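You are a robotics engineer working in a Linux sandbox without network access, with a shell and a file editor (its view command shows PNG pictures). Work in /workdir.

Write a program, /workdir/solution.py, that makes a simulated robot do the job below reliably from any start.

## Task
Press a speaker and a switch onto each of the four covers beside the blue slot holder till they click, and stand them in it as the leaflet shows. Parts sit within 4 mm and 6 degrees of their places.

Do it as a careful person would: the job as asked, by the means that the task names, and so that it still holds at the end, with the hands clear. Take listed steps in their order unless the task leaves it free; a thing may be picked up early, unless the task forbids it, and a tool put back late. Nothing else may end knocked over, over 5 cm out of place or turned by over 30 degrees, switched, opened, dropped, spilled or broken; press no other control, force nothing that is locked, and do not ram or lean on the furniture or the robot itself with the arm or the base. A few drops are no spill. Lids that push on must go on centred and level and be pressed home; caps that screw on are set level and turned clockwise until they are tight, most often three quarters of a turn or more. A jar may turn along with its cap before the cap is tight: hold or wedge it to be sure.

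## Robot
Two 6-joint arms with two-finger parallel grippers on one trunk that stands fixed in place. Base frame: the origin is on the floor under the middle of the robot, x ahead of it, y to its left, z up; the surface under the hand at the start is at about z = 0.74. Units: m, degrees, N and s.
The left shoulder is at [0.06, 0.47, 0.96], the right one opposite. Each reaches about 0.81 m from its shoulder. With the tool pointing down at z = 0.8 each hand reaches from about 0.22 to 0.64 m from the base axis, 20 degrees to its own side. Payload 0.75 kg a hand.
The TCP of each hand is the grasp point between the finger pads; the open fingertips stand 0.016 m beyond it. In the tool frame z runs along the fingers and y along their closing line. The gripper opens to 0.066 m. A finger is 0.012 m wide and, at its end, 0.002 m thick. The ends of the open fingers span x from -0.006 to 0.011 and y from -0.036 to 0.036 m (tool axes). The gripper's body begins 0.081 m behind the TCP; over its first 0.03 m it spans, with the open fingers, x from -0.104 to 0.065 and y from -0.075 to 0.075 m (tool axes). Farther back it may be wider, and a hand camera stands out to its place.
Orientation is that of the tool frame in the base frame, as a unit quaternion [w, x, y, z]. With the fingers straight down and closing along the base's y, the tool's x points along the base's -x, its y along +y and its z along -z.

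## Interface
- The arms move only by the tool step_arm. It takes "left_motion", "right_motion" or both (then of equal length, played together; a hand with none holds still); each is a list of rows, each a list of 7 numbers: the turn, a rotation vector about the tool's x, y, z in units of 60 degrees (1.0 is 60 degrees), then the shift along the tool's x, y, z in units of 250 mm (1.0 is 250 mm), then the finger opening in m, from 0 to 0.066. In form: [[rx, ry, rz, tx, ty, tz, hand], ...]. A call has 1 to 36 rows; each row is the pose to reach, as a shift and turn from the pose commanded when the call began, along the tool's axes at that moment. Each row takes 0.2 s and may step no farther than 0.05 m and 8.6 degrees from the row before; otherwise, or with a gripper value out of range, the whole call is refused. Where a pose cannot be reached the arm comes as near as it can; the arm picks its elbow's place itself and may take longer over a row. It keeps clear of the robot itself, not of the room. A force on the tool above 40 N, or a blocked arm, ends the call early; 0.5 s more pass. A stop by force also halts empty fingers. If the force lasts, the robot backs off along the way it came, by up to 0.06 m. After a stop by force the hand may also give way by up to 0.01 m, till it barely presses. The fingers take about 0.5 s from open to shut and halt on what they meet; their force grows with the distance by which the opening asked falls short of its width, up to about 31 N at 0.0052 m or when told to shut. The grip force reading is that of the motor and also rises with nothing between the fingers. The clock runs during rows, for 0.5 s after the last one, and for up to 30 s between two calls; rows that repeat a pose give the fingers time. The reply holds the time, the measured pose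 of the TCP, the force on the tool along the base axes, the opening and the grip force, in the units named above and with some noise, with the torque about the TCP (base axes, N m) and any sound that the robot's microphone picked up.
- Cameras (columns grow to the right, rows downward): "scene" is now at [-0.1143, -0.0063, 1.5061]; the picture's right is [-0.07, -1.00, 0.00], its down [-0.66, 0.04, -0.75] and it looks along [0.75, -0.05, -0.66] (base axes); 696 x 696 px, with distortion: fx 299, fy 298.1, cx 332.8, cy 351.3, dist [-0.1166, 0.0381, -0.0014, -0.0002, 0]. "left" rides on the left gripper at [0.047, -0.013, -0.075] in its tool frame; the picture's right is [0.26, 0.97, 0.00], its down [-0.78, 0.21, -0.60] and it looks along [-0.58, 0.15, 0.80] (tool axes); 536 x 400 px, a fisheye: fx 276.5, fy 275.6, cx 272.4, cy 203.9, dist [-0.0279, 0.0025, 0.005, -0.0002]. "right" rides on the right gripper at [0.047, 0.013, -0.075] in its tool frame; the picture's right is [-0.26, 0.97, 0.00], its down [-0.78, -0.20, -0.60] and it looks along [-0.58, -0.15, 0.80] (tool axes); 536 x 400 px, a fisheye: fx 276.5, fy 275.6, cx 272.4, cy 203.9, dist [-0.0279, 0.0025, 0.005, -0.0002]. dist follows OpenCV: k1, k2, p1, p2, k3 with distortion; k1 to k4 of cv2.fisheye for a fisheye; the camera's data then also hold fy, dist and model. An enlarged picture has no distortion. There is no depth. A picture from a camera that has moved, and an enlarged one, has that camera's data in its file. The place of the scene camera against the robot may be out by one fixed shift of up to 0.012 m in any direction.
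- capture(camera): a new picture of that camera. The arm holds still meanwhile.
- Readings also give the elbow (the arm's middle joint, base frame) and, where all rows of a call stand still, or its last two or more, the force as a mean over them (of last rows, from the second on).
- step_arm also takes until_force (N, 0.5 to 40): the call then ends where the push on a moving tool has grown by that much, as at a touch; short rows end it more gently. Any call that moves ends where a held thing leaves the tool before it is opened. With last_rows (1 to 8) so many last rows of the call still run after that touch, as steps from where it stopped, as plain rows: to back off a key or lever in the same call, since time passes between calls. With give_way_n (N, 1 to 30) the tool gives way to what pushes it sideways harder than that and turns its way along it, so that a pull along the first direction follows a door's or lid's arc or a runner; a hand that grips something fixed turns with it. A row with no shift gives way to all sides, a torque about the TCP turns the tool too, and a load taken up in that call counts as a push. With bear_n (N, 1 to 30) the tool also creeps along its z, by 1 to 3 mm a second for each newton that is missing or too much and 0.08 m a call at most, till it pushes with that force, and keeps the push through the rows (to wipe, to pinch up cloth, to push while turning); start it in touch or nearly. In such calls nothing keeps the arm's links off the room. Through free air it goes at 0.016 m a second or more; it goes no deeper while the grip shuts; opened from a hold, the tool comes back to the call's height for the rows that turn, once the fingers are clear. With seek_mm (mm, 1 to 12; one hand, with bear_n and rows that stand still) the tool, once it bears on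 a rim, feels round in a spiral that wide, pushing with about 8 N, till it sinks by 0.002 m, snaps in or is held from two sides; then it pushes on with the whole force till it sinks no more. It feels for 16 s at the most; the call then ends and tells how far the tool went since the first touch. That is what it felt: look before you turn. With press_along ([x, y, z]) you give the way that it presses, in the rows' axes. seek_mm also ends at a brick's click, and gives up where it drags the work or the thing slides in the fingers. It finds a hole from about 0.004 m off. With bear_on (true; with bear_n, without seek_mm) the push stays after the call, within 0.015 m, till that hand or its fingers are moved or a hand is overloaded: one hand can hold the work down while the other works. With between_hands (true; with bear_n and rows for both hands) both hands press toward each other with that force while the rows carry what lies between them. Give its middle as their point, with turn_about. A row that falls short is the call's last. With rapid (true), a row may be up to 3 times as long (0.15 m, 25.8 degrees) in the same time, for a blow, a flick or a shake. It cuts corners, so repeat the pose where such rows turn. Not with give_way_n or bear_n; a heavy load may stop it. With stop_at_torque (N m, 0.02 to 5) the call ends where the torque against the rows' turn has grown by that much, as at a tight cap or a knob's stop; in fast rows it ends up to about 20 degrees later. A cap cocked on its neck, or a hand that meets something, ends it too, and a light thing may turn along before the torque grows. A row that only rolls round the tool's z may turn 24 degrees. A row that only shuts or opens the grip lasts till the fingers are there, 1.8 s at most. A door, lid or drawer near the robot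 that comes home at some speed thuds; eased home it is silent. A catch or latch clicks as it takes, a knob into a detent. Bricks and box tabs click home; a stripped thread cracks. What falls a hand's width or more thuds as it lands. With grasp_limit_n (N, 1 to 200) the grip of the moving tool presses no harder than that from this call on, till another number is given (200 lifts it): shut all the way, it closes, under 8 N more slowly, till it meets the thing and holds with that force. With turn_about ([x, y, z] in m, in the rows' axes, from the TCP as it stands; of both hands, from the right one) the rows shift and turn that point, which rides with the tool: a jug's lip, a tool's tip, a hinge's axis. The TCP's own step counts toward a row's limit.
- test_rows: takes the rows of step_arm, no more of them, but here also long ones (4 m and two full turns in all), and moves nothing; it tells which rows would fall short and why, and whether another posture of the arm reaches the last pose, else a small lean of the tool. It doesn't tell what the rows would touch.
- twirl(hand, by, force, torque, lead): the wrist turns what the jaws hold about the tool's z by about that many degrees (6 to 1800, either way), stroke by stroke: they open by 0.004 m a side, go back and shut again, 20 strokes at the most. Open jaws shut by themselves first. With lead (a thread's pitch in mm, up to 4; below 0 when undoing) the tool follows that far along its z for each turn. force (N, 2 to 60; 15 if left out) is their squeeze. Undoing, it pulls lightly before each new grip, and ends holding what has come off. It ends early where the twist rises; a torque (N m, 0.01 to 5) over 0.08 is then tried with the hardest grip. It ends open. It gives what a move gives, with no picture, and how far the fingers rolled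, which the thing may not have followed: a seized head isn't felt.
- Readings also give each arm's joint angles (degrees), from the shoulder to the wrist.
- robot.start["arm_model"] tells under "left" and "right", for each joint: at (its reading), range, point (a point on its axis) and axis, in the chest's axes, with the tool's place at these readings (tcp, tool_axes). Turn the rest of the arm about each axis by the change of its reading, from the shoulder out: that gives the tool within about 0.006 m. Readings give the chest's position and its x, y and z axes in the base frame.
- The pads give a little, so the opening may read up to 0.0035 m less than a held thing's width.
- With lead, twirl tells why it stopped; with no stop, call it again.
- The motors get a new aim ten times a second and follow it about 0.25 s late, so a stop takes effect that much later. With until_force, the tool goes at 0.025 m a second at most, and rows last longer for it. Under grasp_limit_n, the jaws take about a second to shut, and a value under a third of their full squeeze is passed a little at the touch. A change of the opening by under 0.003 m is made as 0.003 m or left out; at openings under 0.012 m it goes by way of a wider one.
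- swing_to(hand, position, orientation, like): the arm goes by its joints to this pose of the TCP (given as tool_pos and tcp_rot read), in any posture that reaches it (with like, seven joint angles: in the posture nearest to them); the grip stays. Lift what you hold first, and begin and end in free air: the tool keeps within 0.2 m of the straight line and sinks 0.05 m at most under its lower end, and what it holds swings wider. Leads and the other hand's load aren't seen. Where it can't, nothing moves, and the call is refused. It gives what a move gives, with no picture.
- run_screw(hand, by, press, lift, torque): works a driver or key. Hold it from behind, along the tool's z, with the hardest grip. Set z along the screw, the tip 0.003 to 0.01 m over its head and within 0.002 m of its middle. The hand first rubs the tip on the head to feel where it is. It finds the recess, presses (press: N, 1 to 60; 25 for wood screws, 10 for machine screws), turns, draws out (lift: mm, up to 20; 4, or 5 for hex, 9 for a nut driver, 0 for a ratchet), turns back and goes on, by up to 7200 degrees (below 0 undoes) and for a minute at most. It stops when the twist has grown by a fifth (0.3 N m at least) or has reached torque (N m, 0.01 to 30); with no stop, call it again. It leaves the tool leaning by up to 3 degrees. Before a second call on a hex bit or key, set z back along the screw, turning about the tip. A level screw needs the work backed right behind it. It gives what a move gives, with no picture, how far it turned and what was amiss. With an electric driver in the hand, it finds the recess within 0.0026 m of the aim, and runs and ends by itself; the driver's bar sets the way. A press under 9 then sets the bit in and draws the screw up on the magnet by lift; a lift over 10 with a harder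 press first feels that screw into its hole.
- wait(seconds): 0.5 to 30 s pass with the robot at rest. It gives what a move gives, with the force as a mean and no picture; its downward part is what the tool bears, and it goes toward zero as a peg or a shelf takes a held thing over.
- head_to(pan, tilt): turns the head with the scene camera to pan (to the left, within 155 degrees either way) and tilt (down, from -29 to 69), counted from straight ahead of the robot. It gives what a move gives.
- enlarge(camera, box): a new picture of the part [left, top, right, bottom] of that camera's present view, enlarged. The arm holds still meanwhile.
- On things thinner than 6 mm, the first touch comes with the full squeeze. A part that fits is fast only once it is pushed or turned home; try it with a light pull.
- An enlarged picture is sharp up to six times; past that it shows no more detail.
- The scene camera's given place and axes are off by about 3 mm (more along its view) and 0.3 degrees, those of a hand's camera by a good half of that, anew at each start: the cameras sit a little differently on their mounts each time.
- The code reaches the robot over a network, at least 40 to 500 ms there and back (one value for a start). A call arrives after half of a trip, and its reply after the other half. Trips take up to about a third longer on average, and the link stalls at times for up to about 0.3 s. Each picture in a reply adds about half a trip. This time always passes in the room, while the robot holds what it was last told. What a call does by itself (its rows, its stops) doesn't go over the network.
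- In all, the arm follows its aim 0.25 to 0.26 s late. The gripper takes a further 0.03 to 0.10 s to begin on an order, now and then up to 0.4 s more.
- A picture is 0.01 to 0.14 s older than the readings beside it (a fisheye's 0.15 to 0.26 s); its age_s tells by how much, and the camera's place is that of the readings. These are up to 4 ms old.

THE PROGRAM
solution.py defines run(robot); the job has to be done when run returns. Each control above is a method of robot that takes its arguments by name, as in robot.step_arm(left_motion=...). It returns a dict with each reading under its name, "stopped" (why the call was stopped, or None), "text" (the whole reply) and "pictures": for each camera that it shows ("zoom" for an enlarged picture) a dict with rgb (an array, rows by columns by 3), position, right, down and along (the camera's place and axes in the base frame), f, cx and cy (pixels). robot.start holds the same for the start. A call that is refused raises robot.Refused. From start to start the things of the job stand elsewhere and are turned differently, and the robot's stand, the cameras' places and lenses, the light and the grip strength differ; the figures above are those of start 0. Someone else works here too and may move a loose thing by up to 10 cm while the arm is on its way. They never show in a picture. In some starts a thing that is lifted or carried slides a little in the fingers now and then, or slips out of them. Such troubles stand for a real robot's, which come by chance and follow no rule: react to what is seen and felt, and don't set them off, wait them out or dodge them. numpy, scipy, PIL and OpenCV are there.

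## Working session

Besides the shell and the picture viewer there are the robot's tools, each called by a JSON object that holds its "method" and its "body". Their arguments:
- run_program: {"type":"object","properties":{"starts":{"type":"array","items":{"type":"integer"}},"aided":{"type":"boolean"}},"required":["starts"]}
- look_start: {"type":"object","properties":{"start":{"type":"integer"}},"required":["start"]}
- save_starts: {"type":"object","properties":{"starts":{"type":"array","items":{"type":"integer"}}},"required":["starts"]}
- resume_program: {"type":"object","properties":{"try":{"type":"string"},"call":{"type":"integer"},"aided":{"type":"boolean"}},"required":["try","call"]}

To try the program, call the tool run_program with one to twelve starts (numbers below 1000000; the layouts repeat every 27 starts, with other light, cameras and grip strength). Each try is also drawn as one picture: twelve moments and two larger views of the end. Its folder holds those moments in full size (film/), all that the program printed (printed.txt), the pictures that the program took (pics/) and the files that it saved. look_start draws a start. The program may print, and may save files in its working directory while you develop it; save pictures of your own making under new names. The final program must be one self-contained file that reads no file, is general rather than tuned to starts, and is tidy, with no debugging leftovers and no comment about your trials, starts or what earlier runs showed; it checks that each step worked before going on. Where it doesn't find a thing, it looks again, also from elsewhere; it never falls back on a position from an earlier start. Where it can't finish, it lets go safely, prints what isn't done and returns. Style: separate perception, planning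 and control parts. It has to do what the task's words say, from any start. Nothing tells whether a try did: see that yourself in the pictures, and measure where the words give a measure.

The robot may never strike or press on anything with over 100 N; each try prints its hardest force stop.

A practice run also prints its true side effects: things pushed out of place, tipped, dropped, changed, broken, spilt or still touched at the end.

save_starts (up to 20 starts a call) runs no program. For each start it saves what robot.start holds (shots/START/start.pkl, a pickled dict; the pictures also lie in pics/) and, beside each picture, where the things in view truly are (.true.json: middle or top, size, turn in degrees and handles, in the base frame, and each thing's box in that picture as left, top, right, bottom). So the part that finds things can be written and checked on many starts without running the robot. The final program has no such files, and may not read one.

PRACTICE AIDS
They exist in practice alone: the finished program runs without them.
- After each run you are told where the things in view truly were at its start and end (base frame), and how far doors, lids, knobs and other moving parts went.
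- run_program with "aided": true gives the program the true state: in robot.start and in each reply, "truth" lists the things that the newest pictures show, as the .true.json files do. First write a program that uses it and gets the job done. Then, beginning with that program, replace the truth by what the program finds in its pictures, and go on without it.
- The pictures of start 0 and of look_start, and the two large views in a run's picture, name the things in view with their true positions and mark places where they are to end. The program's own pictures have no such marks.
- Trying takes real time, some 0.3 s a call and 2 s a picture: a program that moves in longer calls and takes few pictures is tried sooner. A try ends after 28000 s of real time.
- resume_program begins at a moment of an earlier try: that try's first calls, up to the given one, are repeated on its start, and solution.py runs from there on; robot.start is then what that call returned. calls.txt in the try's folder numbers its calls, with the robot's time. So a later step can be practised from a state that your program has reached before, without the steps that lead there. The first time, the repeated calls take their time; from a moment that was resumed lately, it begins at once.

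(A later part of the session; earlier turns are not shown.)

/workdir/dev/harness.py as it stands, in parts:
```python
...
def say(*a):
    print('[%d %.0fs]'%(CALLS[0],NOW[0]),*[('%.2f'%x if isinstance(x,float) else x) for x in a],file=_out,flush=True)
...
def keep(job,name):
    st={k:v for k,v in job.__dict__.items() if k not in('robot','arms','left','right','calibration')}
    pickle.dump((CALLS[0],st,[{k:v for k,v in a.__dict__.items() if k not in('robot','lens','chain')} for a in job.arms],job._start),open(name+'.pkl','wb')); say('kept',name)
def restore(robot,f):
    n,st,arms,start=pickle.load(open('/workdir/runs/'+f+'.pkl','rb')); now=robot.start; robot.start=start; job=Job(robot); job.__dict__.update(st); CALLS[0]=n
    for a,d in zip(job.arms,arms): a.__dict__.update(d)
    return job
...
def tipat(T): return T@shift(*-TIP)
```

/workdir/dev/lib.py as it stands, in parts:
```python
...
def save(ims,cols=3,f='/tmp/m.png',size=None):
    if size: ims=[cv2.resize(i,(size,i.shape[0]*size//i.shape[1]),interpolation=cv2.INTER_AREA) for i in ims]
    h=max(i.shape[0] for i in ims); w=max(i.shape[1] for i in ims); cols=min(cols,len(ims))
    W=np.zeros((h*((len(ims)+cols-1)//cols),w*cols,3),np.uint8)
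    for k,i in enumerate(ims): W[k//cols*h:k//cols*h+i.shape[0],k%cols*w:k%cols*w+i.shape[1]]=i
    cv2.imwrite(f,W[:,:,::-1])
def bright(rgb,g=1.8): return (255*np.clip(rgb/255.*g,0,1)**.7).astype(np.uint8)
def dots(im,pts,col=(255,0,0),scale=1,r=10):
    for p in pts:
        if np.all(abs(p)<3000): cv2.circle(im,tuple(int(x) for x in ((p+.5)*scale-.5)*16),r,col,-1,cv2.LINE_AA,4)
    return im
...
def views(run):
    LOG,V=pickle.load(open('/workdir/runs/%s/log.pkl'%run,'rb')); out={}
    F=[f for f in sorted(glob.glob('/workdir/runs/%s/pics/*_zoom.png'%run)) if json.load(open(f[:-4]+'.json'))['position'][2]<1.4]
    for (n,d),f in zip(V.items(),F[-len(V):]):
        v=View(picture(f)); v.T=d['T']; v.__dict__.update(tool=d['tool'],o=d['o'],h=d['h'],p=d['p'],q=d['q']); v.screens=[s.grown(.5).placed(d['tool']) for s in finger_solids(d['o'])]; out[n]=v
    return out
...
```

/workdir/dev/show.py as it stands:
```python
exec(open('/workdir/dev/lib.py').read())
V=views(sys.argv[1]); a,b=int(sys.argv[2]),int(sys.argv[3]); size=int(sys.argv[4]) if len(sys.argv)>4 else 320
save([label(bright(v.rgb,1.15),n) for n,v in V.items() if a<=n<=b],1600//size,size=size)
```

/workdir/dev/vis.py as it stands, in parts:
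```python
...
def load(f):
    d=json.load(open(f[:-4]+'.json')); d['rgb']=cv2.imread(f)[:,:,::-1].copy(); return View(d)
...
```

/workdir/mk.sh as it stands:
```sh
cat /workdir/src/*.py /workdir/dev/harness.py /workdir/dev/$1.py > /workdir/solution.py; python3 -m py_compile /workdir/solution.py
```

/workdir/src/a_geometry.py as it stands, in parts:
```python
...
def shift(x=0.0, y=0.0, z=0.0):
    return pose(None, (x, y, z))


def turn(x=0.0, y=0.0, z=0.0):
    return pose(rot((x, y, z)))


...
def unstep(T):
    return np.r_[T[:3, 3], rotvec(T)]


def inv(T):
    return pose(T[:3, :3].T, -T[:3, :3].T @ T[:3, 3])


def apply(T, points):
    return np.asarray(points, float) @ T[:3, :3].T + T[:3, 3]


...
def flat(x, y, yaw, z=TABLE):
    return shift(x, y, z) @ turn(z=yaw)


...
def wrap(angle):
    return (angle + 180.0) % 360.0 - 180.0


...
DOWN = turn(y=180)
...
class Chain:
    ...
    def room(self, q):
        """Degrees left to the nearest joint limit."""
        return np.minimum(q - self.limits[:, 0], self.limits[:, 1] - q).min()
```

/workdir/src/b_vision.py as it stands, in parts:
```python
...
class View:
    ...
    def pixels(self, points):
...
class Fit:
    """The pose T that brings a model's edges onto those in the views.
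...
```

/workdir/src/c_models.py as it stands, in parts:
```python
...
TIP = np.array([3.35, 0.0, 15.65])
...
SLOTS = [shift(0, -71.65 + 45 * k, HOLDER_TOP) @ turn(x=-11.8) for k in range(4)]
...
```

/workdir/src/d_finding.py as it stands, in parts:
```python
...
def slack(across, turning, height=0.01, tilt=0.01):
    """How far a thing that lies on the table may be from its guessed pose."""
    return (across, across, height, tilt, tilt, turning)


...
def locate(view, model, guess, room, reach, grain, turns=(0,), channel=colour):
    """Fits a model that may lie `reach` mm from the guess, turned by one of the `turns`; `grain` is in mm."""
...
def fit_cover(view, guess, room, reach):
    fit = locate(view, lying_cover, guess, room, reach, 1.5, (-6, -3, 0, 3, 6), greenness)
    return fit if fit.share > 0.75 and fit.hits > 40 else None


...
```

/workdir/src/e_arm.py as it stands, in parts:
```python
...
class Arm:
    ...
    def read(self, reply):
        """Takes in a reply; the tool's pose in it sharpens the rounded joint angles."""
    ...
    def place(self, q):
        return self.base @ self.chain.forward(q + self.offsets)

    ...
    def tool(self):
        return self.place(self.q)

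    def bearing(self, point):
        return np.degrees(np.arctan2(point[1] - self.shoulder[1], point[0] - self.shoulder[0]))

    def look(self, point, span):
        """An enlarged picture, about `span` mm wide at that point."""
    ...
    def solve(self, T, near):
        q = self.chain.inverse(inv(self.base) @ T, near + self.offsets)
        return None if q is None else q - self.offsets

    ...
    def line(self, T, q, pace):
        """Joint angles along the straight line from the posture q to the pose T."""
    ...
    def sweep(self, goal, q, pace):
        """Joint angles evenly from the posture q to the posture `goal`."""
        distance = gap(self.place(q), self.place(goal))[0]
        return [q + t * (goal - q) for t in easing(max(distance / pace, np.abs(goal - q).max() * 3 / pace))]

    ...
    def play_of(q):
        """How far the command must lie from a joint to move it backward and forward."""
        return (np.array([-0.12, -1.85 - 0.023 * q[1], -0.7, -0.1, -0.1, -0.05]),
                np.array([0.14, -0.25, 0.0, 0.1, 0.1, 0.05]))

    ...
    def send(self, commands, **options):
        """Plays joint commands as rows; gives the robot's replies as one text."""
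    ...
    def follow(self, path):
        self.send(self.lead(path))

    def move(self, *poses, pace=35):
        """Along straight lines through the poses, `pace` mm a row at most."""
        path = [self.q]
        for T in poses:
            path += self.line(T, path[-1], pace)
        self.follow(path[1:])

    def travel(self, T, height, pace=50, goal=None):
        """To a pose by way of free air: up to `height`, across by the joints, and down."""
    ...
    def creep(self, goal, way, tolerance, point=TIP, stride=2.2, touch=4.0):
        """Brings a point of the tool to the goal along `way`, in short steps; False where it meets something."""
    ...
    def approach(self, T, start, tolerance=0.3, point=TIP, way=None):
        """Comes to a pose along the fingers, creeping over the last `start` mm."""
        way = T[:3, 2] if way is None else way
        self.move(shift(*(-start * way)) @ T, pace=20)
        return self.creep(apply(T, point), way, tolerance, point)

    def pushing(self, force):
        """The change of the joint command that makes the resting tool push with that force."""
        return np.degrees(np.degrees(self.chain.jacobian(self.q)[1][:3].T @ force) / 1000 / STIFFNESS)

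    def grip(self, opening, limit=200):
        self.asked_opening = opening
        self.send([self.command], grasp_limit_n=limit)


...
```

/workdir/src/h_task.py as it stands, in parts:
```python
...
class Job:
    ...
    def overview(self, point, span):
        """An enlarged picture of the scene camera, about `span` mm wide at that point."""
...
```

```bash
cd /workdir && cat runs/018_start27/log.txt; python3 dev/show.py 018_start27 0 300 400
```

```text
[159 188s]   go left [391.  10. 814.] err [ 0.6  -0.66  1.01] [ 0.03 -0.07  0.07]
[159 188s] [array([ 54.24,  55.84,  54.85,   0.73,  67.93, 144.3 ]), array([ 54.66,  57.37,  51.79,   0.68,  69.54, -35.27])]
[160 191s]   go left [389.   6. 796.] err [-0.3  -0.14  1.12] [0.08 0.05 0.22]
[161 191s] switch 0.58 [ 3.7   1.76  1.47 -0.45  1.44  0.67]
[163 194s]   go left [387.  10. 776.] err [ 0.65 -0.19  1.8 ] [ 0.02 -0.17 -0.24]
[164 195s]   nudge left [-0.62  0.02 -2.  ] left [-0.3  -0.03 -0.27] Fz -3.20
[165 196s]   nudge left [-0.3  -0.03 -2.  ] left [-0.23 -0.08 -0.56] Fz -2.70
[166 197s]   nudge left [-0.23 -0.08 -2.  ] left [-0.13 -0.05  0.33] Fz -1.40
[167 198s]   nudge left [-0.13 -0.05 -2.  ] left [-0.57  0.07 -0.69] Fz -2.50
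[168 199s]   nudge left [-0.57  0.07 -2.  ] left [-0.4  -0.08 -1.07] Fz 2.30
[169 199s] lag [-0.12 -1.96  0.1   0.22 -0.24  0.04]
[170 200s] 3 [ 0.9 -2.8  4.5] [ 0.37 -0.25 10.07]
[171 201s] 6 [ 4.7 -7.8  3. ] [ 1.02 -0.01 10.2 ]
[172 202s] 9 [ 3.7 -4.   4.5] [ 1.08 -0.04 10.08]
[173 203s] 12 [  7.9 -10.5   8.3] [1.27 0.05 9.88]
[174 204s] 16 [ 0.2 -1.4  8. ] [1.77 0.26 9.82]
[175 205s] 20 [ 3.8 -5.7 10.6] [2.02 0.35 9.66]
[176 206s] 25 [  8.4 -10.4  14.5] [2.32 0.34 9.47]
[177 207s] 30 [ 2.6 -3.6 16.9] [2.63 0.36 9.4 ]
[178 208s] 35 [ 5.7 -7.4 22.1] [2.72 0.45 9.17]
[181 211s]   go left [386.  12. 801.] err [-0.5   0.36 -0.97] [0.08 0.15 0.09]
[183 212s] switch 0.50 [ 0.2   0.1  -0.18 -0.23  0.41 -0.13]
[183 212s] kept pressed
```

View /tmp/m.png

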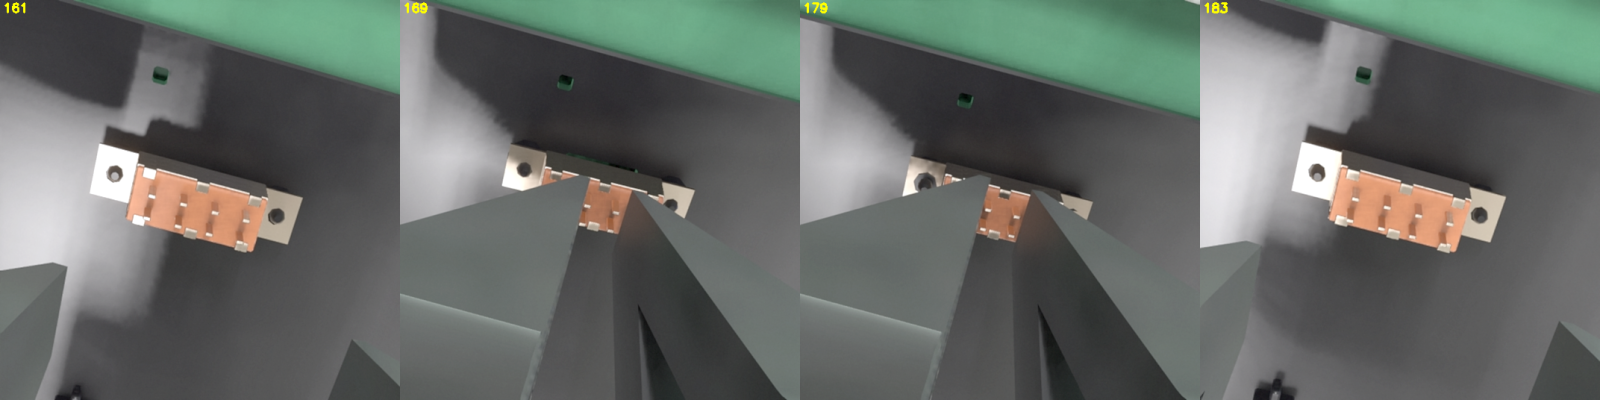

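```bash
cd /workdir && python3 dev/mont.py 4 400 runs/002_start0/pics/00[1-7]_zoom.png runs/004_start0/pics/039_zoom.png runs/004_start0/pics/02[89]_zoom.png runs/004_start0/pics/03[012]_zoom.png; cat dev/mont.py; ls runs/018_start27 runs/018_start27/film
```

```text
import sys
from PIL import Image, ImageDraw
def mont(files,out,cols=3,size=None):
    ims=[Image.open(f).convert('RGB') for f in files]
    if size: ims=[i.resize((size,int(size*i.height/i.width)),Image.LANCZOS) for i in ims]
    w=max(i.width for i in ims); h=max(i.height for i in ims)
    cols=min(cols,len(ims))
    W=Image.new('RGB',(cols*w,((len(ims)+cols-1)//cols)*h))
    for k,i in enumerate(ims):
        W.paste(i,((k%cols)*w,(k//cols)*h)); ImageDraw.Draw(W).text(((k%cols)*w+3,(k//cols)*h+3),files[k].split('/')[-1],fill=(255,255,0))
    W.save(out)
if __name__=='__main__':
    mont(sys.argv[3:],'/tmp/m.png',int(sys.argv[1]),int(sys.argv[2]) or None)
runs/018_start27:
calls.txt
film
film.png
log.pkl
log.txt
pics
pressed.pkl
printed.txt
solution.py

runs/018_start27/film:
00_187s.png
01_187s.png
02_197s.png
03_197s.png
04_197s.png
05_197s.png
06_208s.png
07_208s.png
08_208s.png
09_208s.png
10_212s.png
11_212s.png
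```

View /tmp/m.png

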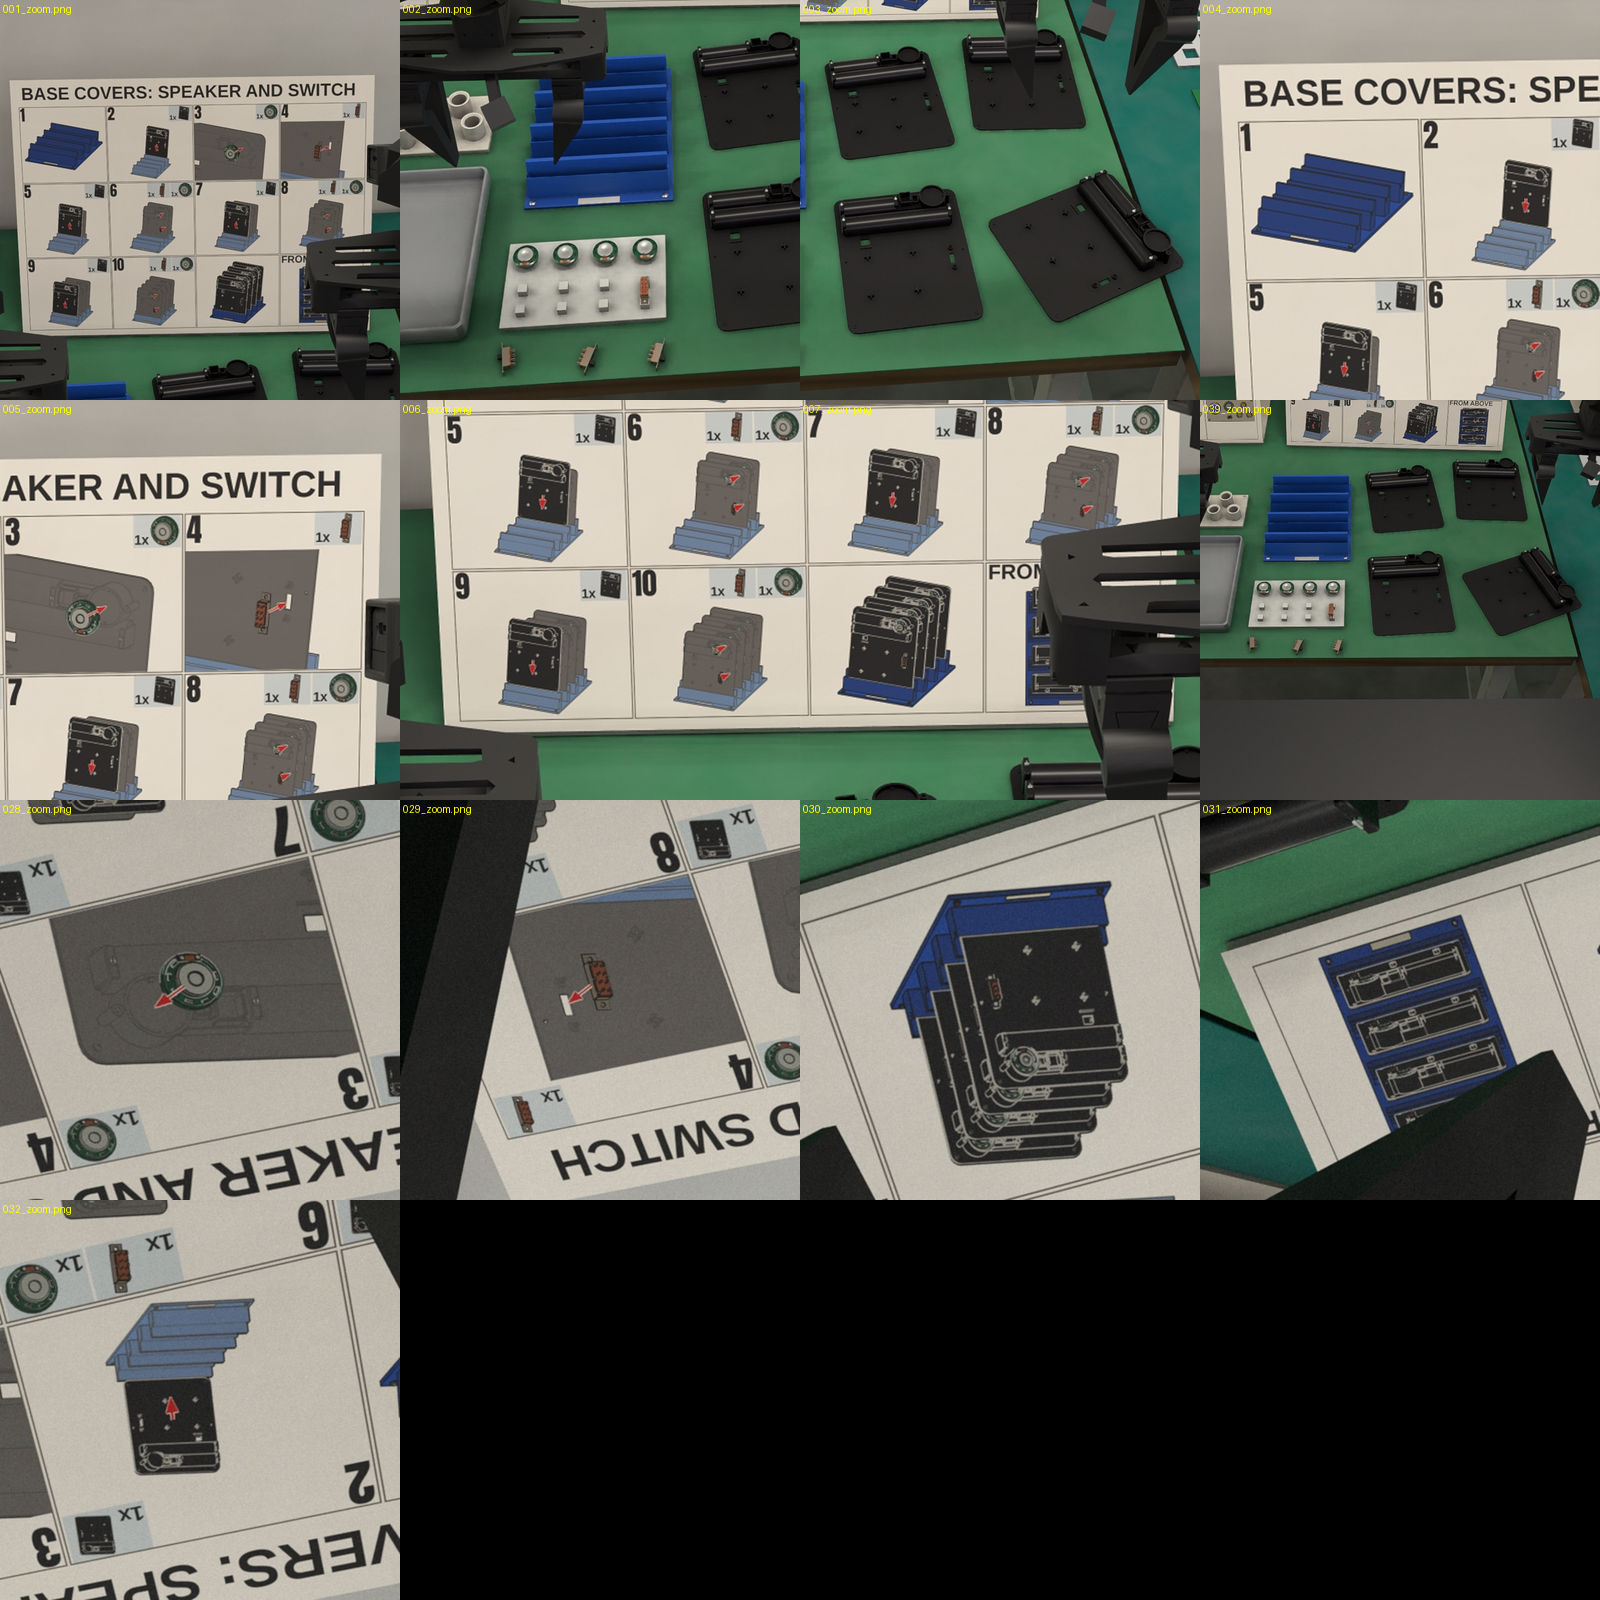

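```bash
cd /workdir && cat > dev/t8.py <<'EOF'
exec(open('dev/lib.py').read())
V=views('015_start27'); W=pickle.load(open('runs/015_start27/above.pkl','rb'))[1]['W']
ims=[]
def crop(v,p,half=45,z=5,g=3):
    c=v.pixels(p).astype(int); im=bright(v.rgb,g)[c[1]-half:c[1]+half,c[0]-half:c[0]+half]; im=cv2.resize(im,None,fx=z,fy=z,interpolation=cv2.INTER_CUBIC)
    return im,c-half
v=V[113]; print(v.rgb.shape, apply(inv(W),v.eye))
for n in (113,119):
    v=V[n]; im,o=crop(v,apply(W,(45.1,-19,4)),60,4,3.5)
    for z in range(2,11): dots(im,[v.pixels(apply(W,(45.1,-19,z)))-o],scale=4,r=20)
    ims.append(im); ims.append(crop(v,apply(W,(45.1,-19,4)),60,4,3.5)[0])
V=views('018_start27')
for n in V:
    v=V[n]; ims.append(cv2.resize(bright(v.rgb,1.3)[180:420,100:340] ,None,fx=2,fy=2,interpolation=cv2.INTER_CUBIC))
save(ims,4,size=400)
EOF
python3 dev/t8.py
```

```text
(536, 536, 3) [ 19.67  33.28 138.25]
```

View /tmp/m.png

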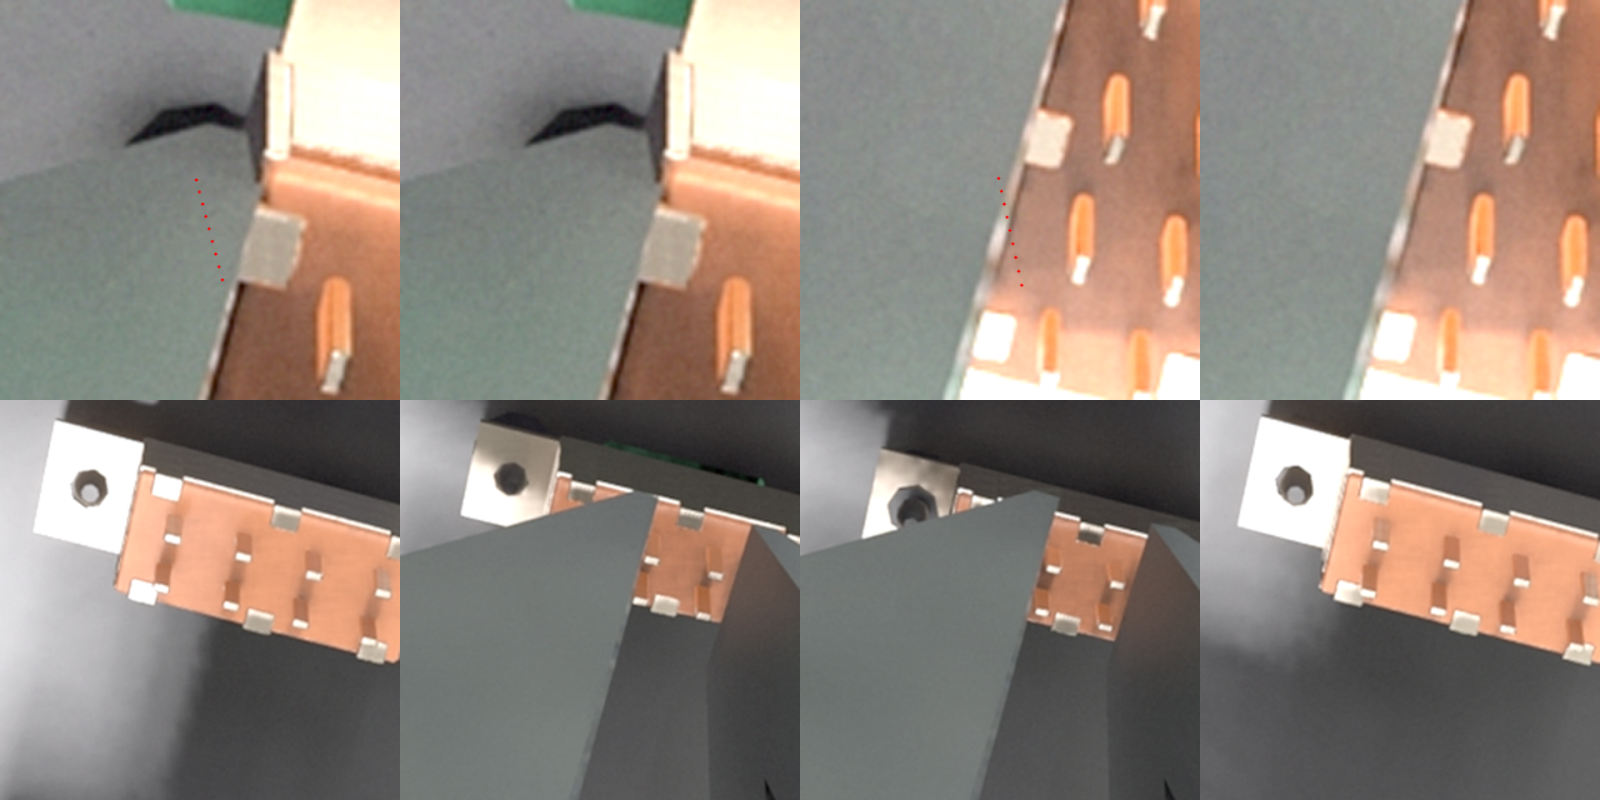

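```bash
cd /workdir && cat > dev/x12.py <<'EOF'
def experiment(robot):
    job=restore(robot,'018_start27/pressed'); L,R=job.arms; W=job.W; seat=shift(45.1,-7.9,6)
    g=tipat(shift(0,0,2)@turn(z=-90)@DOWN)
    L.asked_opening=20; L.travel(shift(z=30)@W@seat@g,790); v=L.look(apply(W@seat,(0,0,0)),50); f=locate(v,switch,W@seat,slack(3,5,.7,1),8,.4,(-4,0,4)); say('switch',f.share,unstep(inv(W@seat)@f.T))
    S=f.T; L.approach(S@g,5,.5); L.look(apply(L.tool,TIP),50); L.grip(0,15); say(L.opening); L.look(apply(L.tool,TIP),50); keep(job,'gripped')
    L.move(shift(z=12)@L.tool); L.look(apply(L.tool,TIP),50); L.look(apply(L.tool,TIP),200); say(L.force)
EOF
sh mk.sh x12; tail -5 runs/018_start27/calls.txt; grep -il heard runs/*/calls.txt; grep -h SOUND runs/*/log.txt
```

```text
179 208.2 s enlarge
180 209.1 s step_arm
181 210.7 s step_arm
182 211.6 s step_arm
183 211.7 s enlarge
[107 144s] SOUND ['heard: snap']
[92 130s] SOUND ['heard: snap']
```

{"method": "resume_program", "body": {"try": "runs/018_start27", "call": 183}}

```text
start 27: the program ran to its end; ended at 223 s after 13 calls; force stops 0; side effects: wj switch3 is still touched; picture: runs/019_start27/film.png
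truly, at the start (base frame, m): bare safe cover middle [0.399, -0.056, 0.749], turned -87.0 degrees; bare safe cover middle [0.402, -0.232, 0.749], turned -159.0 degrees; bare safe cover middle [0.603, -0.055, 0.749], turned -84.0 degrees; bare safe cover middle [0.626, -0.212, 0.749], turned -93.0 degrees; green safe speaker middle [0.4, 0.172, 0.756], turned -90.0 degrees; silver power switch middle [0.307, 0.181, 0.743], turned -80.0 degrees; green safe speaker middle [0.4, 0.136, 0.756], turned -90.0 degrees; silver power switch middle [0.302, 0.112, 0.743], turned 73.0 degrees; green safe speaker middle [0.4, 0.1, 0.756], turned -90.0 degrees; silver power switch middle [0.302, 0.053, 0.743], turned 77.0 degrees; green safe speaker middle [0.4, 0.064, 0.756], turned -90.0 degrees; silver power switch middle [0.358, 0.064, 0.757], turned -90.0 degrees; white parts board middle [0.378, 0.118, 0.747], turned -90.0 degrees; grey tray middle [0.415, 0.305, 0.751], turned -90.0 degrees
truly, at the end (base frame, m): bare safe cover middle [0.381, -0.031, 0.749], turned 90.0 degrees; bare safe cover middle [0.402, -0.232, 0.749], turned -159.0 degrees; bare safe cover middle [0.603, -0.055, 0.749], turned -84.0 degrees; bare safe cover middle [0.626, -0.212, 0.749], turned -93.0 degrees; green safe speaker middle [0.4, 0.172, 0.756], turned -90.0 degrees; silver power switch middle [0.307, 0.181, 0.743], turned -80.0 degrees; green safe speaker middle [0.4, 0.136, 0.756], turned -90.0 degrees; silver power switch middle [0.302, 0.112, 0.743], turned 73.0 degrees; green safe speaker middle [0.4, 0.1, 0.756], turned -90.0 degrees; silver power switch middle [0.302, 0.053, 0.743], turned 77.0 degrees; green safe speaker middle [0.324, 0.004, 0.758], turned 90.0 degrees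; silver power switch middle [0.39, 0.012, 0.764], turned 90.0 degrees; white parts board middle [0.378, 0.118, 0.747], turned -90.0 degrees; green circuit board middle [0.535, -0.467, 0.752], turned -90.0 degrees; grey tray middle [0.415, 0.305, 0.751], turned -90.0 degrees; red door shell middle [0.535, -0.634, 0.748], turned -90.0 degrees
```

```bash
cd /workdir && cat runs/019_start27/log.txt; python3 dev/show.py 019_start27 0 300 320
```

```text
[184 215s]   go left [392.   9. 792.] err [-0.07  0.68 -1.51] [ 0.3   0.04 -0.1 ]
[185 215s] switch 0.55 [ 4.98  1.66 -1.13 -0.54 -0.44  0.38]
[186 217s]   go left [390.  14. 766.] err [-0.23  0.2  -1.7 ] [ 0.12  0.22 -0.22]
[187 217s]   nudge left [ 0.25 -0.17 -2.2 ] left [ 0.56 -0.89 -0.5 ] Fz 1.30
[188 218s]   nudge left [ 0.56 -0.88 -1.59] left [0.46 0.02 0.82] Fz 1.20
[189 219s]   nudge left [0.46 0.02 0.82] left [0.17 0.51 0.33] Fz 1.50
[190 220s]   nudge left [0.17 0.51 0.33] left [0.37 0.39 0.12] Fz 1.00
[192 222s] 6.00
[193 222s] kept gripped
[194 223s]   go left [391.  13. 774.] err [ 1.31 -1.7   3.17] [-0.41 -0.3   0.1 ]
[196 223s] [ 5.1 -8.2 -3.9]
```

View /tmp/m.png

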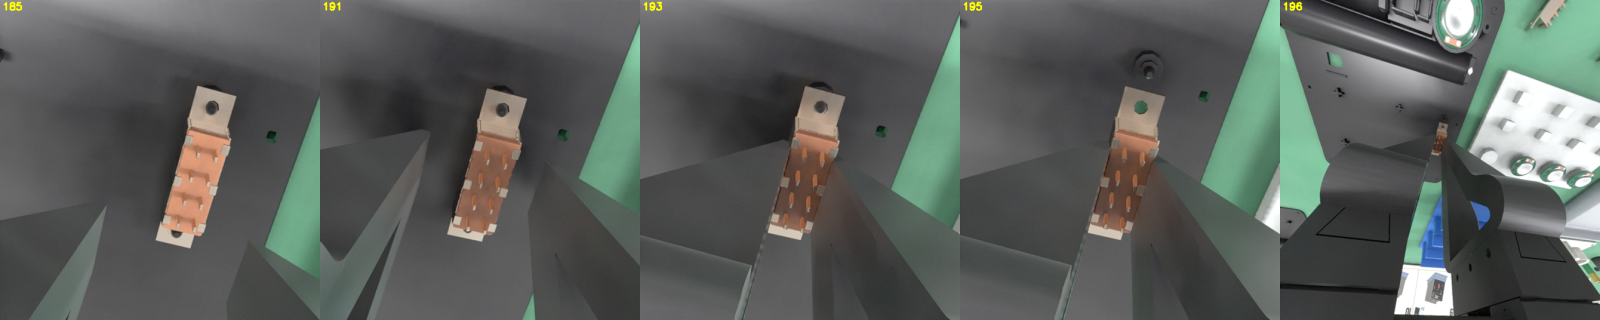

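```bash
cd /workdir && cat > dev/x13.py <<'EOF'
def press(L,S,forces):
    q0=L.q.copy(); p0=apply(L.tool,TIP); low,high=L.play_of(q0); side=np.zeros(3)
    for F in forces:
        d=L.pushing(np.array([0,0,-F])+side); c=q0+d+np.r_[0,high[1:3],0,0,0]
        t=L.send([c]*2); e=p0-apply(L.tool,TIP); side[:2]+=0.5*e[:2]; say(F,L.force,apply(inv(S)@L.tool,TIP),L.q-q0,side)
        if 'heard' in t: break
def experiment(robot):
    job=restore(robot,'018_start27/pressed'); L,R=job.arms; W=job.W; seat=shift(45.1,-7.9,6); a=180
    v=L.look(apply(W@seat,(0,0,0)),50); f=locate(v,switch,W@seat,slack(3,5,.7,1),8,.4,(-4,0,4)); say('switch',f.share,unstep(inv(W@seat)@f.T))
    S=f.T; P=tipat(S@shift(z=12)@turn(z=a)@DOWN); L.grip(6); L.move(shift(z=3)@P,pace=20)
    L.creep(apply(S,(0,0,10.6)),np.array([0,0,-1.]),.5,stride=2); L.look(apply(L.tool,TIP),50); c0=L.command.copy(); say('lag',c0-L.q); keep(job,'touch')
    press(L,S,(1,3,6,9,12,16,20,24,28,31,34,37))
    L.look(apply(L.tool,TIP),50)
    L.send([c0]); L.move(shift(z=30)@L.tool); L.grip(30); v=L.look(apply(W@seat,(0,0,0)),50); f=locate(v,switch,S,slack(3,5,.7,1),8,.4,(-4,0,4)); say('switch',f.share,unstep(inv(S)@f.T)); keep(job,'pressed')
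EOF
sh mk.sh x13
```

```text
(no output)
```

{"method": "resume_program", "body": {"try": "runs/018_start27", "call": 183}}

```text
start 27: the program ran to its end; ended at 226 s after 17 calls; force stops 0; side effects: none; picture: runs/020_start27/film.png
truly, at the start (base frame, m): bare safe cover middle [0.399, -0.056, 0.749], turned -87.0 degrees; bare safe cover middle [0.402, -0.232, 0.749], turned -159.0 degrees; bare safe cover middle [0.603, -0.055, 0.749], turned -84.0 degrees; bare safe cover middle [0.626, -0.212, 0.749], turned -93.0 degrees; green safe speaker middle [0.4, 0.172, 0.756], turned -90.0 degrees; silver power switch middle [0.307, 0.181, 0.743], turned -80.0 degrees; green safe speaker middle [0.4, 0.136, 0.756], turned -90.0 degrees; silver power switch middle [0.302, 0.112, 0.743], turned 73.0 degrees; green safe speaker middle [0.4, 0.1, 0.756], turned -90.0 degrees; silver power switch middle [0.302, 0.053, 0.743], turned 77.0 degrees; green safe speaker middle [0.4, 0.064, 0.756], turned -90.0 degrees; silver power switch middle [0.358, 0.064, 0.757], turned -90.0 degrees; white parts board middle [0.378, 0.118, 0.747], turned -90.0 degrees; grey tray middle [0.415, 0.305, 0.751], turned -90.0 degrees
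truly, at the end (base frame, m): bare safe cover middle [0.381, -0.031, 0.749], turned 90.0 degrees; bare safe cover middle [0.402, -0.232, 0.749], turned -159.0 degrees; bare safe cover middle [0.603, -0.055, 0.749], turned -84.0 degrees; bare safe cover middle [0.626, -0.212, 0.749], turned -93.0 degrees; green safe speaker middle [0.4, 0.172, 0.756], turned -90.0 degrees; silver power switch middle [0.307, 0.181, 0.743], turned -80.0 degrees; green safe speaker middle [0.4, 0.136, 0.756], turned -90.0 degrees; silver power switch middle [0.302, 0.112, 0.743], turned 73.0 degrees; green safe speaker middle [0.4, 0.1, 0.756], turned -90.0 degrees; silver power switch middle [0.302, 0.053, 0.743], turned 77.0 degrees; green safe speaker middle [0.325, 0.005, 0.758], turned 90.0 degrees; silver power switch middle [0.388, 0.014, 0.748], turned 90.0 degrees; white parts board middle [0.378, 0.118, 0.747], turned -90.0 degrees; green circuit board middle [0.535, -0.467, 0.752], turned -90.0 degrees; grey tray middle [0.415, 0.305, 0.751], turned -90.0 degrees; red door shell middle [0.535, -0.634, 0.748], turned -90.0 degrees
```

```bash
cd /workdir && cat runs/020_start27/log.txt; python3 dev/show.py 020_start27 0 300 400
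```

```text
[184 0s] switch 0.54 [ 3.97  1.92 -0.42 -0.48  1.51  0.3 ]
[186 215s]   go left [387.  11. 775.] err [-0.4   0.6  -1.22] [0.01 0.12 0.29]
[187 216s]   nudge left [ 0.4  -0.64 -2.  ] left [-0.07 -0.04 -0.08] Fz 1.90
[188 216s]   nudge left [-0.07 -0.04 -1.26] left [-0.26  0.15 -1.23] Fz 2.90
[189 217s]   nudge left [-0.26  0.15 -1.23] left [-0.35  0.05  0.24] Fz 2.70
[190 217s] lag [-0.03 -0.22 -0.81 -0.01 -0.11 -0.25]
[190 217s] kept touch
[191 218s] 1 [ 0.4 -0.2  4.1] [-0.02 -0.43 10.17] [-0.01  0.02 -0.01 -0.   -0.02 -0.  ] [-0.04 -0.01  0.  ]
[192 219s] 3 [-1.7  2.6 10.1] [ 0.32 -0.27  9.99] [ 0.06  0.    0.07 -0.21 -0.03  0.11] [-0.   -0.19  0.  ]
[193 220s] 6 [ 2.8 -3.  10.5] [ 0.37 -0.3   9.85] [ 0.06  0.05  0.01 -0.22  0.03  0.11] [ 0.02 -0.39  0.  ]
[194 221s] 9 [ 4.4 -3.2 12.7] [ 0.49 -0.19  9.85] [ 0.06  0.01  0.08 -0.21  0.01  0.11] [ 0.09 -0.65  0.  ]
[195 222s] SOUND ['heard: snap']
[195 222s] 12 [ 0.7  1.3 11.6] [ 0.31 -0.28  9.07] [ 0.06 -0.1   0.46 -0.22 -0.53  0.11] [ 0.12 -0.81  0.  ]
[198 225s]   go left [387.  11. 799.] err [-0.38  0.49 -0.66] [ 0.05  0.05 -0.01]
[200 226s] switch 0.50 [ 0.5   0.11 -0.55  0.01  0.01 -0.09]
[200 226s] kept pressed
```

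View /tmp/m.png

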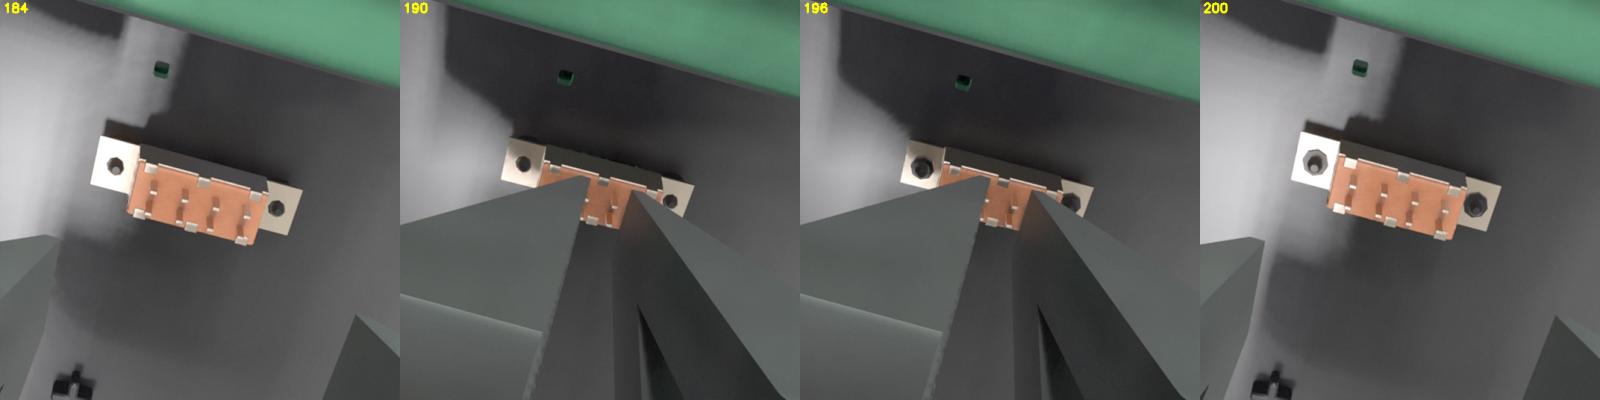

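```bash
cd /workdir && cat > dev/t9.py <<'EOF'
exec(open('dev/lib.py').read())
class Rb: start=pickle.load(open('shots/0/start.pkl','rb'))
L,R=Arm(Rb,'left'),Arm(Rb,'right')
def tipat(T): return T@shift(*-TIP)
def allq(a,T):
    out=[]
    for j4 in(-120,-50,0,50,120):
      for bend in (70,-40):
        for j6 in (-120,0,120):
            q=a.solve(T,np.array([-a.bearing(T[:3,3]),20,80,j4,bend,j6]))
            if q is not None:
                q=wrap(q)
                if a.chain.room(q)>2 and not any(abs(q-o).max()<1 for o in out): out.append(q)
    return out
for a in (0,180):
    G=tipat(shift(-14,49,4.5)@turn(z=a)@DOWN)
    print('turn',a,'pick L',allq(L,flat(385,-35,90)@G),'R',allq(R,flat(385,-35,90)@G))
    for dx,dy in((0,-50),(0,100),(-50,-50),(-50,100)):
        for k in (3,0):
            T=flat(552+dx,109.5+dy,-90)@SLOTS[k]@shift(0,.9,75)@turn(x=90)@G
            print(' ',dx,dy,k,T[:3,3].round(),[q.round() for q in allq(L,T)],'up',[q.round() for q in allq(L,shift(z=50)@T)][:1],'R',[q.round() for q in allq(R,T)][:1])
EOF
python3 dev/t9.py | sed 's/array//g'
```

```text
turn 0 pick L [([ 61.83,  63.77,  41.56,   0.02,  74.64, 151.78])] R [([ 56.97,  45.86,  77.78,  -0.03,  56.39, -33.06])]
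  0 -50 3 [622.  70. 868.] [([  47.,   58.,   63., -103.,   48.,   32.]), ([  47.,   58.,   63.,   77.,  -48., -148.])] up [([ 47.,  53.,  64., -99.,  47.,  26.])] R []
  0 -50 0 [487.  70. 868.] [([  60.,   46.,   91., -104.,   61.,   47.]), ([  60.,   46.,   91.,   76.,  -61., -133.])] up [([  60.,   39.,   92., -101.,   60.,   41.])] R []
  0 100 3 [622. 220. 868.] [([  34.,   43.,   96., -131.,   47.,   60.]), ([  34.,   43.,   96.,   49.,  -47., -120.])] up [([  34.,   36.,   97., -127.,   43.,   54.])] R []
  0 100 0 [487. 220. 868.] [([  47.,   33.,  122., -126.,   62.,   69.]), ([  47.,   33.,  122.,   54.,  -62., -111.])] up [([  47.,   24.,  123., -122.,   58.,   62.])] R []
  -50 -50 3 [572.  70. 868.] [([  52.,   53.,   76., -106.,   53.,   39.]), ([  52.,   53.,   76.,   74.,  -53., -141.])] up [([  52.,   47.,   77., -102.,   52.,   33.])] R []
  -50 -50 0 [437.  70. 868.] [([  66.,   43.,   98., -101.,   65.,   50.]), ([  66.,   43.,   98.,   79.,  -65., -130.])] up [([ 66.,  36.,  98., -99.,  64.,  44.])] R [([  71.,   65.,   50.,  -87.,   68., -158.])]
  -50 100 3 [572. 220. 868.] [([  38.,   39.,  107., -131.,   53.,   64.]), ([  38.,   39.,  107.,   49.,  -53., -116.])] up [([  38.,   31.,  108., -126.,   49.,   57.])] R []
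  -50 100 0 [437. 220. 868.] [([  54.,   30.,  129., -120.,   67.,   72.]), ([  54.,   30.,  129.,   60.,  -67., -108.])] up [([  54.,   21.,  130., -117.,   63.,   63.])] R []
turn 180 pick L [([ 62.13,  66.06,  36.94,  -0.02,  77.04, -27.91])] R [([ 56.54,  44.89,  79.74,   0.03,  55.32, 146.48])]
  0 -50 3 [622.  77. 868.] [([  47.,   57.,   65., -105.,   48., -146.]), ([ 47.,  57.,  65.,  75., -48.,  34.])] up [([  47.,   52.,   66., -100.,   47., -153.])] R []
  0 -50 0 [487.  77. 868.] [([  60.,   45.,   93., -105.,   61., -132.]), ([ 59.,  45.,  93.,  75., -61.,  48.])] up [([  60.,   38.,   94., -102.,   60., -138.])] R []
  0 100 3 [622. 227. 868.] [([  34.,   43.,   97., -133.,   47., -119.]), ([ 34.,  43.,  97.,  47., -47.,  61.])] up [([  34.,   36.,   98., -128.,   43., -125.])] R []
  0 100 0 [487. 227. 868.] [([  46.,   32.,  123., -127.,   62., -110.]), ([ 46.,  32., 123.,  53., -62.,  70.])] up [([  46.,   23.,  124., -123.,   58., -118.])] R []
  -50 -50 3 [572.  77. 868.] [([  51.,   52.,   78., -107.,   53., -139.]), ([ 51.,  52.,  78.,  73., -53.,  41.])] up [([  51.,   46.,   78., -103.,   51., -146.])] R []
  -50 -50 0 [437.  77. 868.] [([  65.,   42.,   99., -102.,   65., -129.]), ([ 65.,  42.,  99.,  78., -65.,  51.])] up [([  65.,   35.,  100.,  -99.,   64., -135.])] R [([ 72.,  67.,  46., -86.,  69.,  20.])]
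  -50 100 3 [572. 227. 868.] [([  38.,   38.,  108., -132.,   53., -115.]), ([ 38.,  38., 108.,  48., -53.,  65.])] up [([  38.,   31.,  109., -128.,   49., -122.])] R []
  -50 100 0 [437. 227. 868.] [([  53.,   30.,  130., -122.,   67., -107.]), ([ 53.,  30., 130.,  58., -67.,  73.])] up [([  53.,   20.,  131., -118.,   62., -116.])] R []
```

```bash
cd /workdir && cat > dev/x14.py <<'EOF'
def experiment(robot):
    job=restore(robot,'020_start27/pressed'); L,R=job.arms; W=job.W
    G=tipat(shift(-14,49,4.5)@turn(z=180)@DOWN)
    L.asked_opening=54; L.travel(shift(z=50)@W@G,800); v=L.look(W[:3,3],260); f=fit_cover(v,W,slack(3,1,1,.3),10); say(f.share,unstep(inv(W)@f.T)); W=f.T
    L.approach(W@G,4,.7); L.grip(0); say('grip',L.opening,unstep(inv(W@G)@L.tool)); G2=inv(W)@L.tool
    L.move(shift(z=40)@L.tool); v=L.look(apply(L.tool@inv(G2),(0,-10,0)),240); f=Fit([v],lying_cover,L.tool@inv(G2),(2,2,1,2,2,2),(6,4,3,2,2)); say('in hand',f.share,f.hits,unstep(G2@inv(L.tool)@f.T)); keep(job,'lifted')
    seat=job.holder@SLOTS[3]@shift(0,.9,75)@turn(x=90)
    T=shift(-100,0,90)@seat@G2; q=L.solve(T,np.array([50,45,80,-105,50,-140.])); say(q)
    up=[L.q]+L.line(shift(z=110)@L.tool,L.q,40); path=up[1:]+L.sweep(q,up[-1],35)
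    say([apply(L.place(p)@inv(G2),[(s*62,-75,0) for s in(1,-1)])[:,2].min().round() for p in path])
    L.follow(path); job.G=G2
    L.look(apply(L.tool@inv(G2),(0,-40,0)),400); robot.capture(camera='left'); job.overview(seat[:3,3],400)
    L.move(seat@shift(0,42,8)@G2,pace=25); L.look(apply(L.tool@inv(G2),(0,-75,0)),200); robot.capture(camera='left'); job.overview(seat[:3,3],400); keep(job,'before')
EOF
sh mk.sh x14
```

```text
(no output)
```

{"method": "resume_program", "body": {"try": "runs/020_start27", "call": 200}}

```text
start 27: the program ran to its end; ended at 235 s after 8 calls; force stops 0; side effects: wj cover0 is still touched; picture: runs/021_start27/film.png
truly, at the start (base frame, m): bare safe cover middle [0.399, -0.056, 0.749], turned -87.0 degrees; bare safe cover middle [0.402, -0.232, 0.749], turned -159.0 degrees; bare safe cover middle [0.603, -0.055, 0.749], turned -84.0 degrees; bare safe cover middle [0.626, -0.212, 0.749], turned -93.0 degrees; green safe speaker middle [0.4, 0.172, 0.756], turned -90.0 degrees; silver power switch middle [0.307, 0.181, 0.743], turned -80.0 degrees; green safe speaker middle [0.4, 0.136, 0.756], turned -90.0 degrees; silver power switch middle [0.302, 0.112, 0.743], turned 73.0 degrees; green safe speaker middle [0.4, 0.1, 0.756], turned -90.0 degrees; silver power switch middle [0.302, 0.053, 0.743], turned 77.0 degrees; green safe speaker middle [0.4, 0.064, 0.756], turned -90.0 degrees; silver power switch middle [0.358, 0.064, 0.757], turned -90.0 degrees; white parts board middle [0.378, 0.118, 0.747], turned -90.0 degrees; grey tray middle [0.415, 0.305, 0.751], turned -90.0 degrees
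truly, at the end (base frame, m): bare safe cover middle [0.379, -0.032, 0.791], turned 90.0 degrees; bare safe cover middle [0.402, -0.232, 0.749], turned -159.0 degrees; bare safe cover middle [0.603, -0.055, 0.749], turned -84.0 degrees; bare safe cover middle [0.626, -0.212, 0.749], turned -93.0 degrees; green safe speaker middle [0.4, 0.172, 0.756], turned -90.0 degrees; silver power switch middle [0.307, 0.181, 0.743], turned -80.0 degrees; green safe speaker middle [0.4, 0.136, 0.756], turned -90.0 degrees; silver power switch middle [0.302, 0.112, 0.743], turned 73.0 degrees; green safe speaker middle [0.4, 0.1, 0.756], turned -90.0 degrees; silver power switch middle [0.302, 0.053, 0.743], turned 77.0 degrees; green safe speaker middle [0.323, 0.004, 0.8], turned 89.0 degrees; silver power switch middle [0.387, 0.013, 0.789], turned 90.0 degrees; white parts board middle [0.378, 0.118, 0.747], turned -90.0 degrees; green circuit board middle [0.535, -0.467, 0.752], turned -90.0 degrees; red door shell middle [0.535, -0.634, 0.748], turned -90.0 degrees; grey tray middle [0.415, 0.305, 0.751], turned -90.0 degrees
[L.q]+L.line(shift(z=110)@L.tool,L.q,40); path=up[1:]+L.sweep(q,up[-1],35)
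             ~~~~~~^^^^^^^^^^^^^^^^^^^^^^^^^^^^
  File "solution.py", line 900, in line
    raise Trouble(f"the {self.side} arm cannot reach {T[:3, 3].round()}")
<run_path>.Trouble: the left arm cannot reach [330. -51. 911.]
```

```bash
cd /workdir && cat runs/021_start27/log.txt; python3 dev/mont.py 4 400 $(ls runs/021_start27/pics/*zoom.png runs/021_start27/pics/*left.png | sort)
```

```text
[201 228s]   go left [332. -53. 809.] err [ 0.25  1.1  -2.06] [ 0.18  0.1  -0.01]
[202 228s] 0.93 [ 4.54  1.95  0.07 -0.09  0.11  0.53]
[203 230s]   go left [330. -49. 763.] err [-1.02  0.82 -0.93] [ 0.33  0.12 -0.36]
[204 231s]   nudge left [ 1.01 -0.83 -2.2 ] left [ 0.89 -0.65  3.01] Fz 0.90
[205 232s]   nudge left [ 0.89 -0.66  2.14] left [0.29 0.53 0.14] Fz 2.10
[206 234s] grip 34.30 [-0.77 -0.25  0.27  0.28  0.68  0.29]
[207 235s]   go left [330. -49. 799.] err [ 0.54 -1.69  1.77] [-0.39 -0.11  0.02]
[208 235s] in hand 0.91 107 [ 0.18  2.14  0.24 -0.07 -0.11 -0.24]
[208 235s] kept lifted
[208 235s] [  52.07   29.06  101.24 -106.8    51.91 -138.17]
[208 235s] Traceback (most recent call last):
  File "solution.py", line 1232, in run
    try: experiment(robot)
         ~~~~~~~~~~^^^^^^^
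  File "solution.py", line 1247, in experiment
    up=[L.q]+L.line(shift(z=110)@L.tool,L.q,40); path=up[1:]+L.sweep(q,up[-1],35)
             ~~~~~~^^^^^^^^^^^^^^^^^^^^^^^^^^^^
  File "solution.py", line 900, in line
    raise Trouble(f"the {self.side} arm cannot reach {T[:3, 3].round()}")
<run_path>.Trouble: the left arm cannot reach [330. -51. 911.]
ls: cannot access 'runs/021_start27/pics/*left.png': No such file or directory
```

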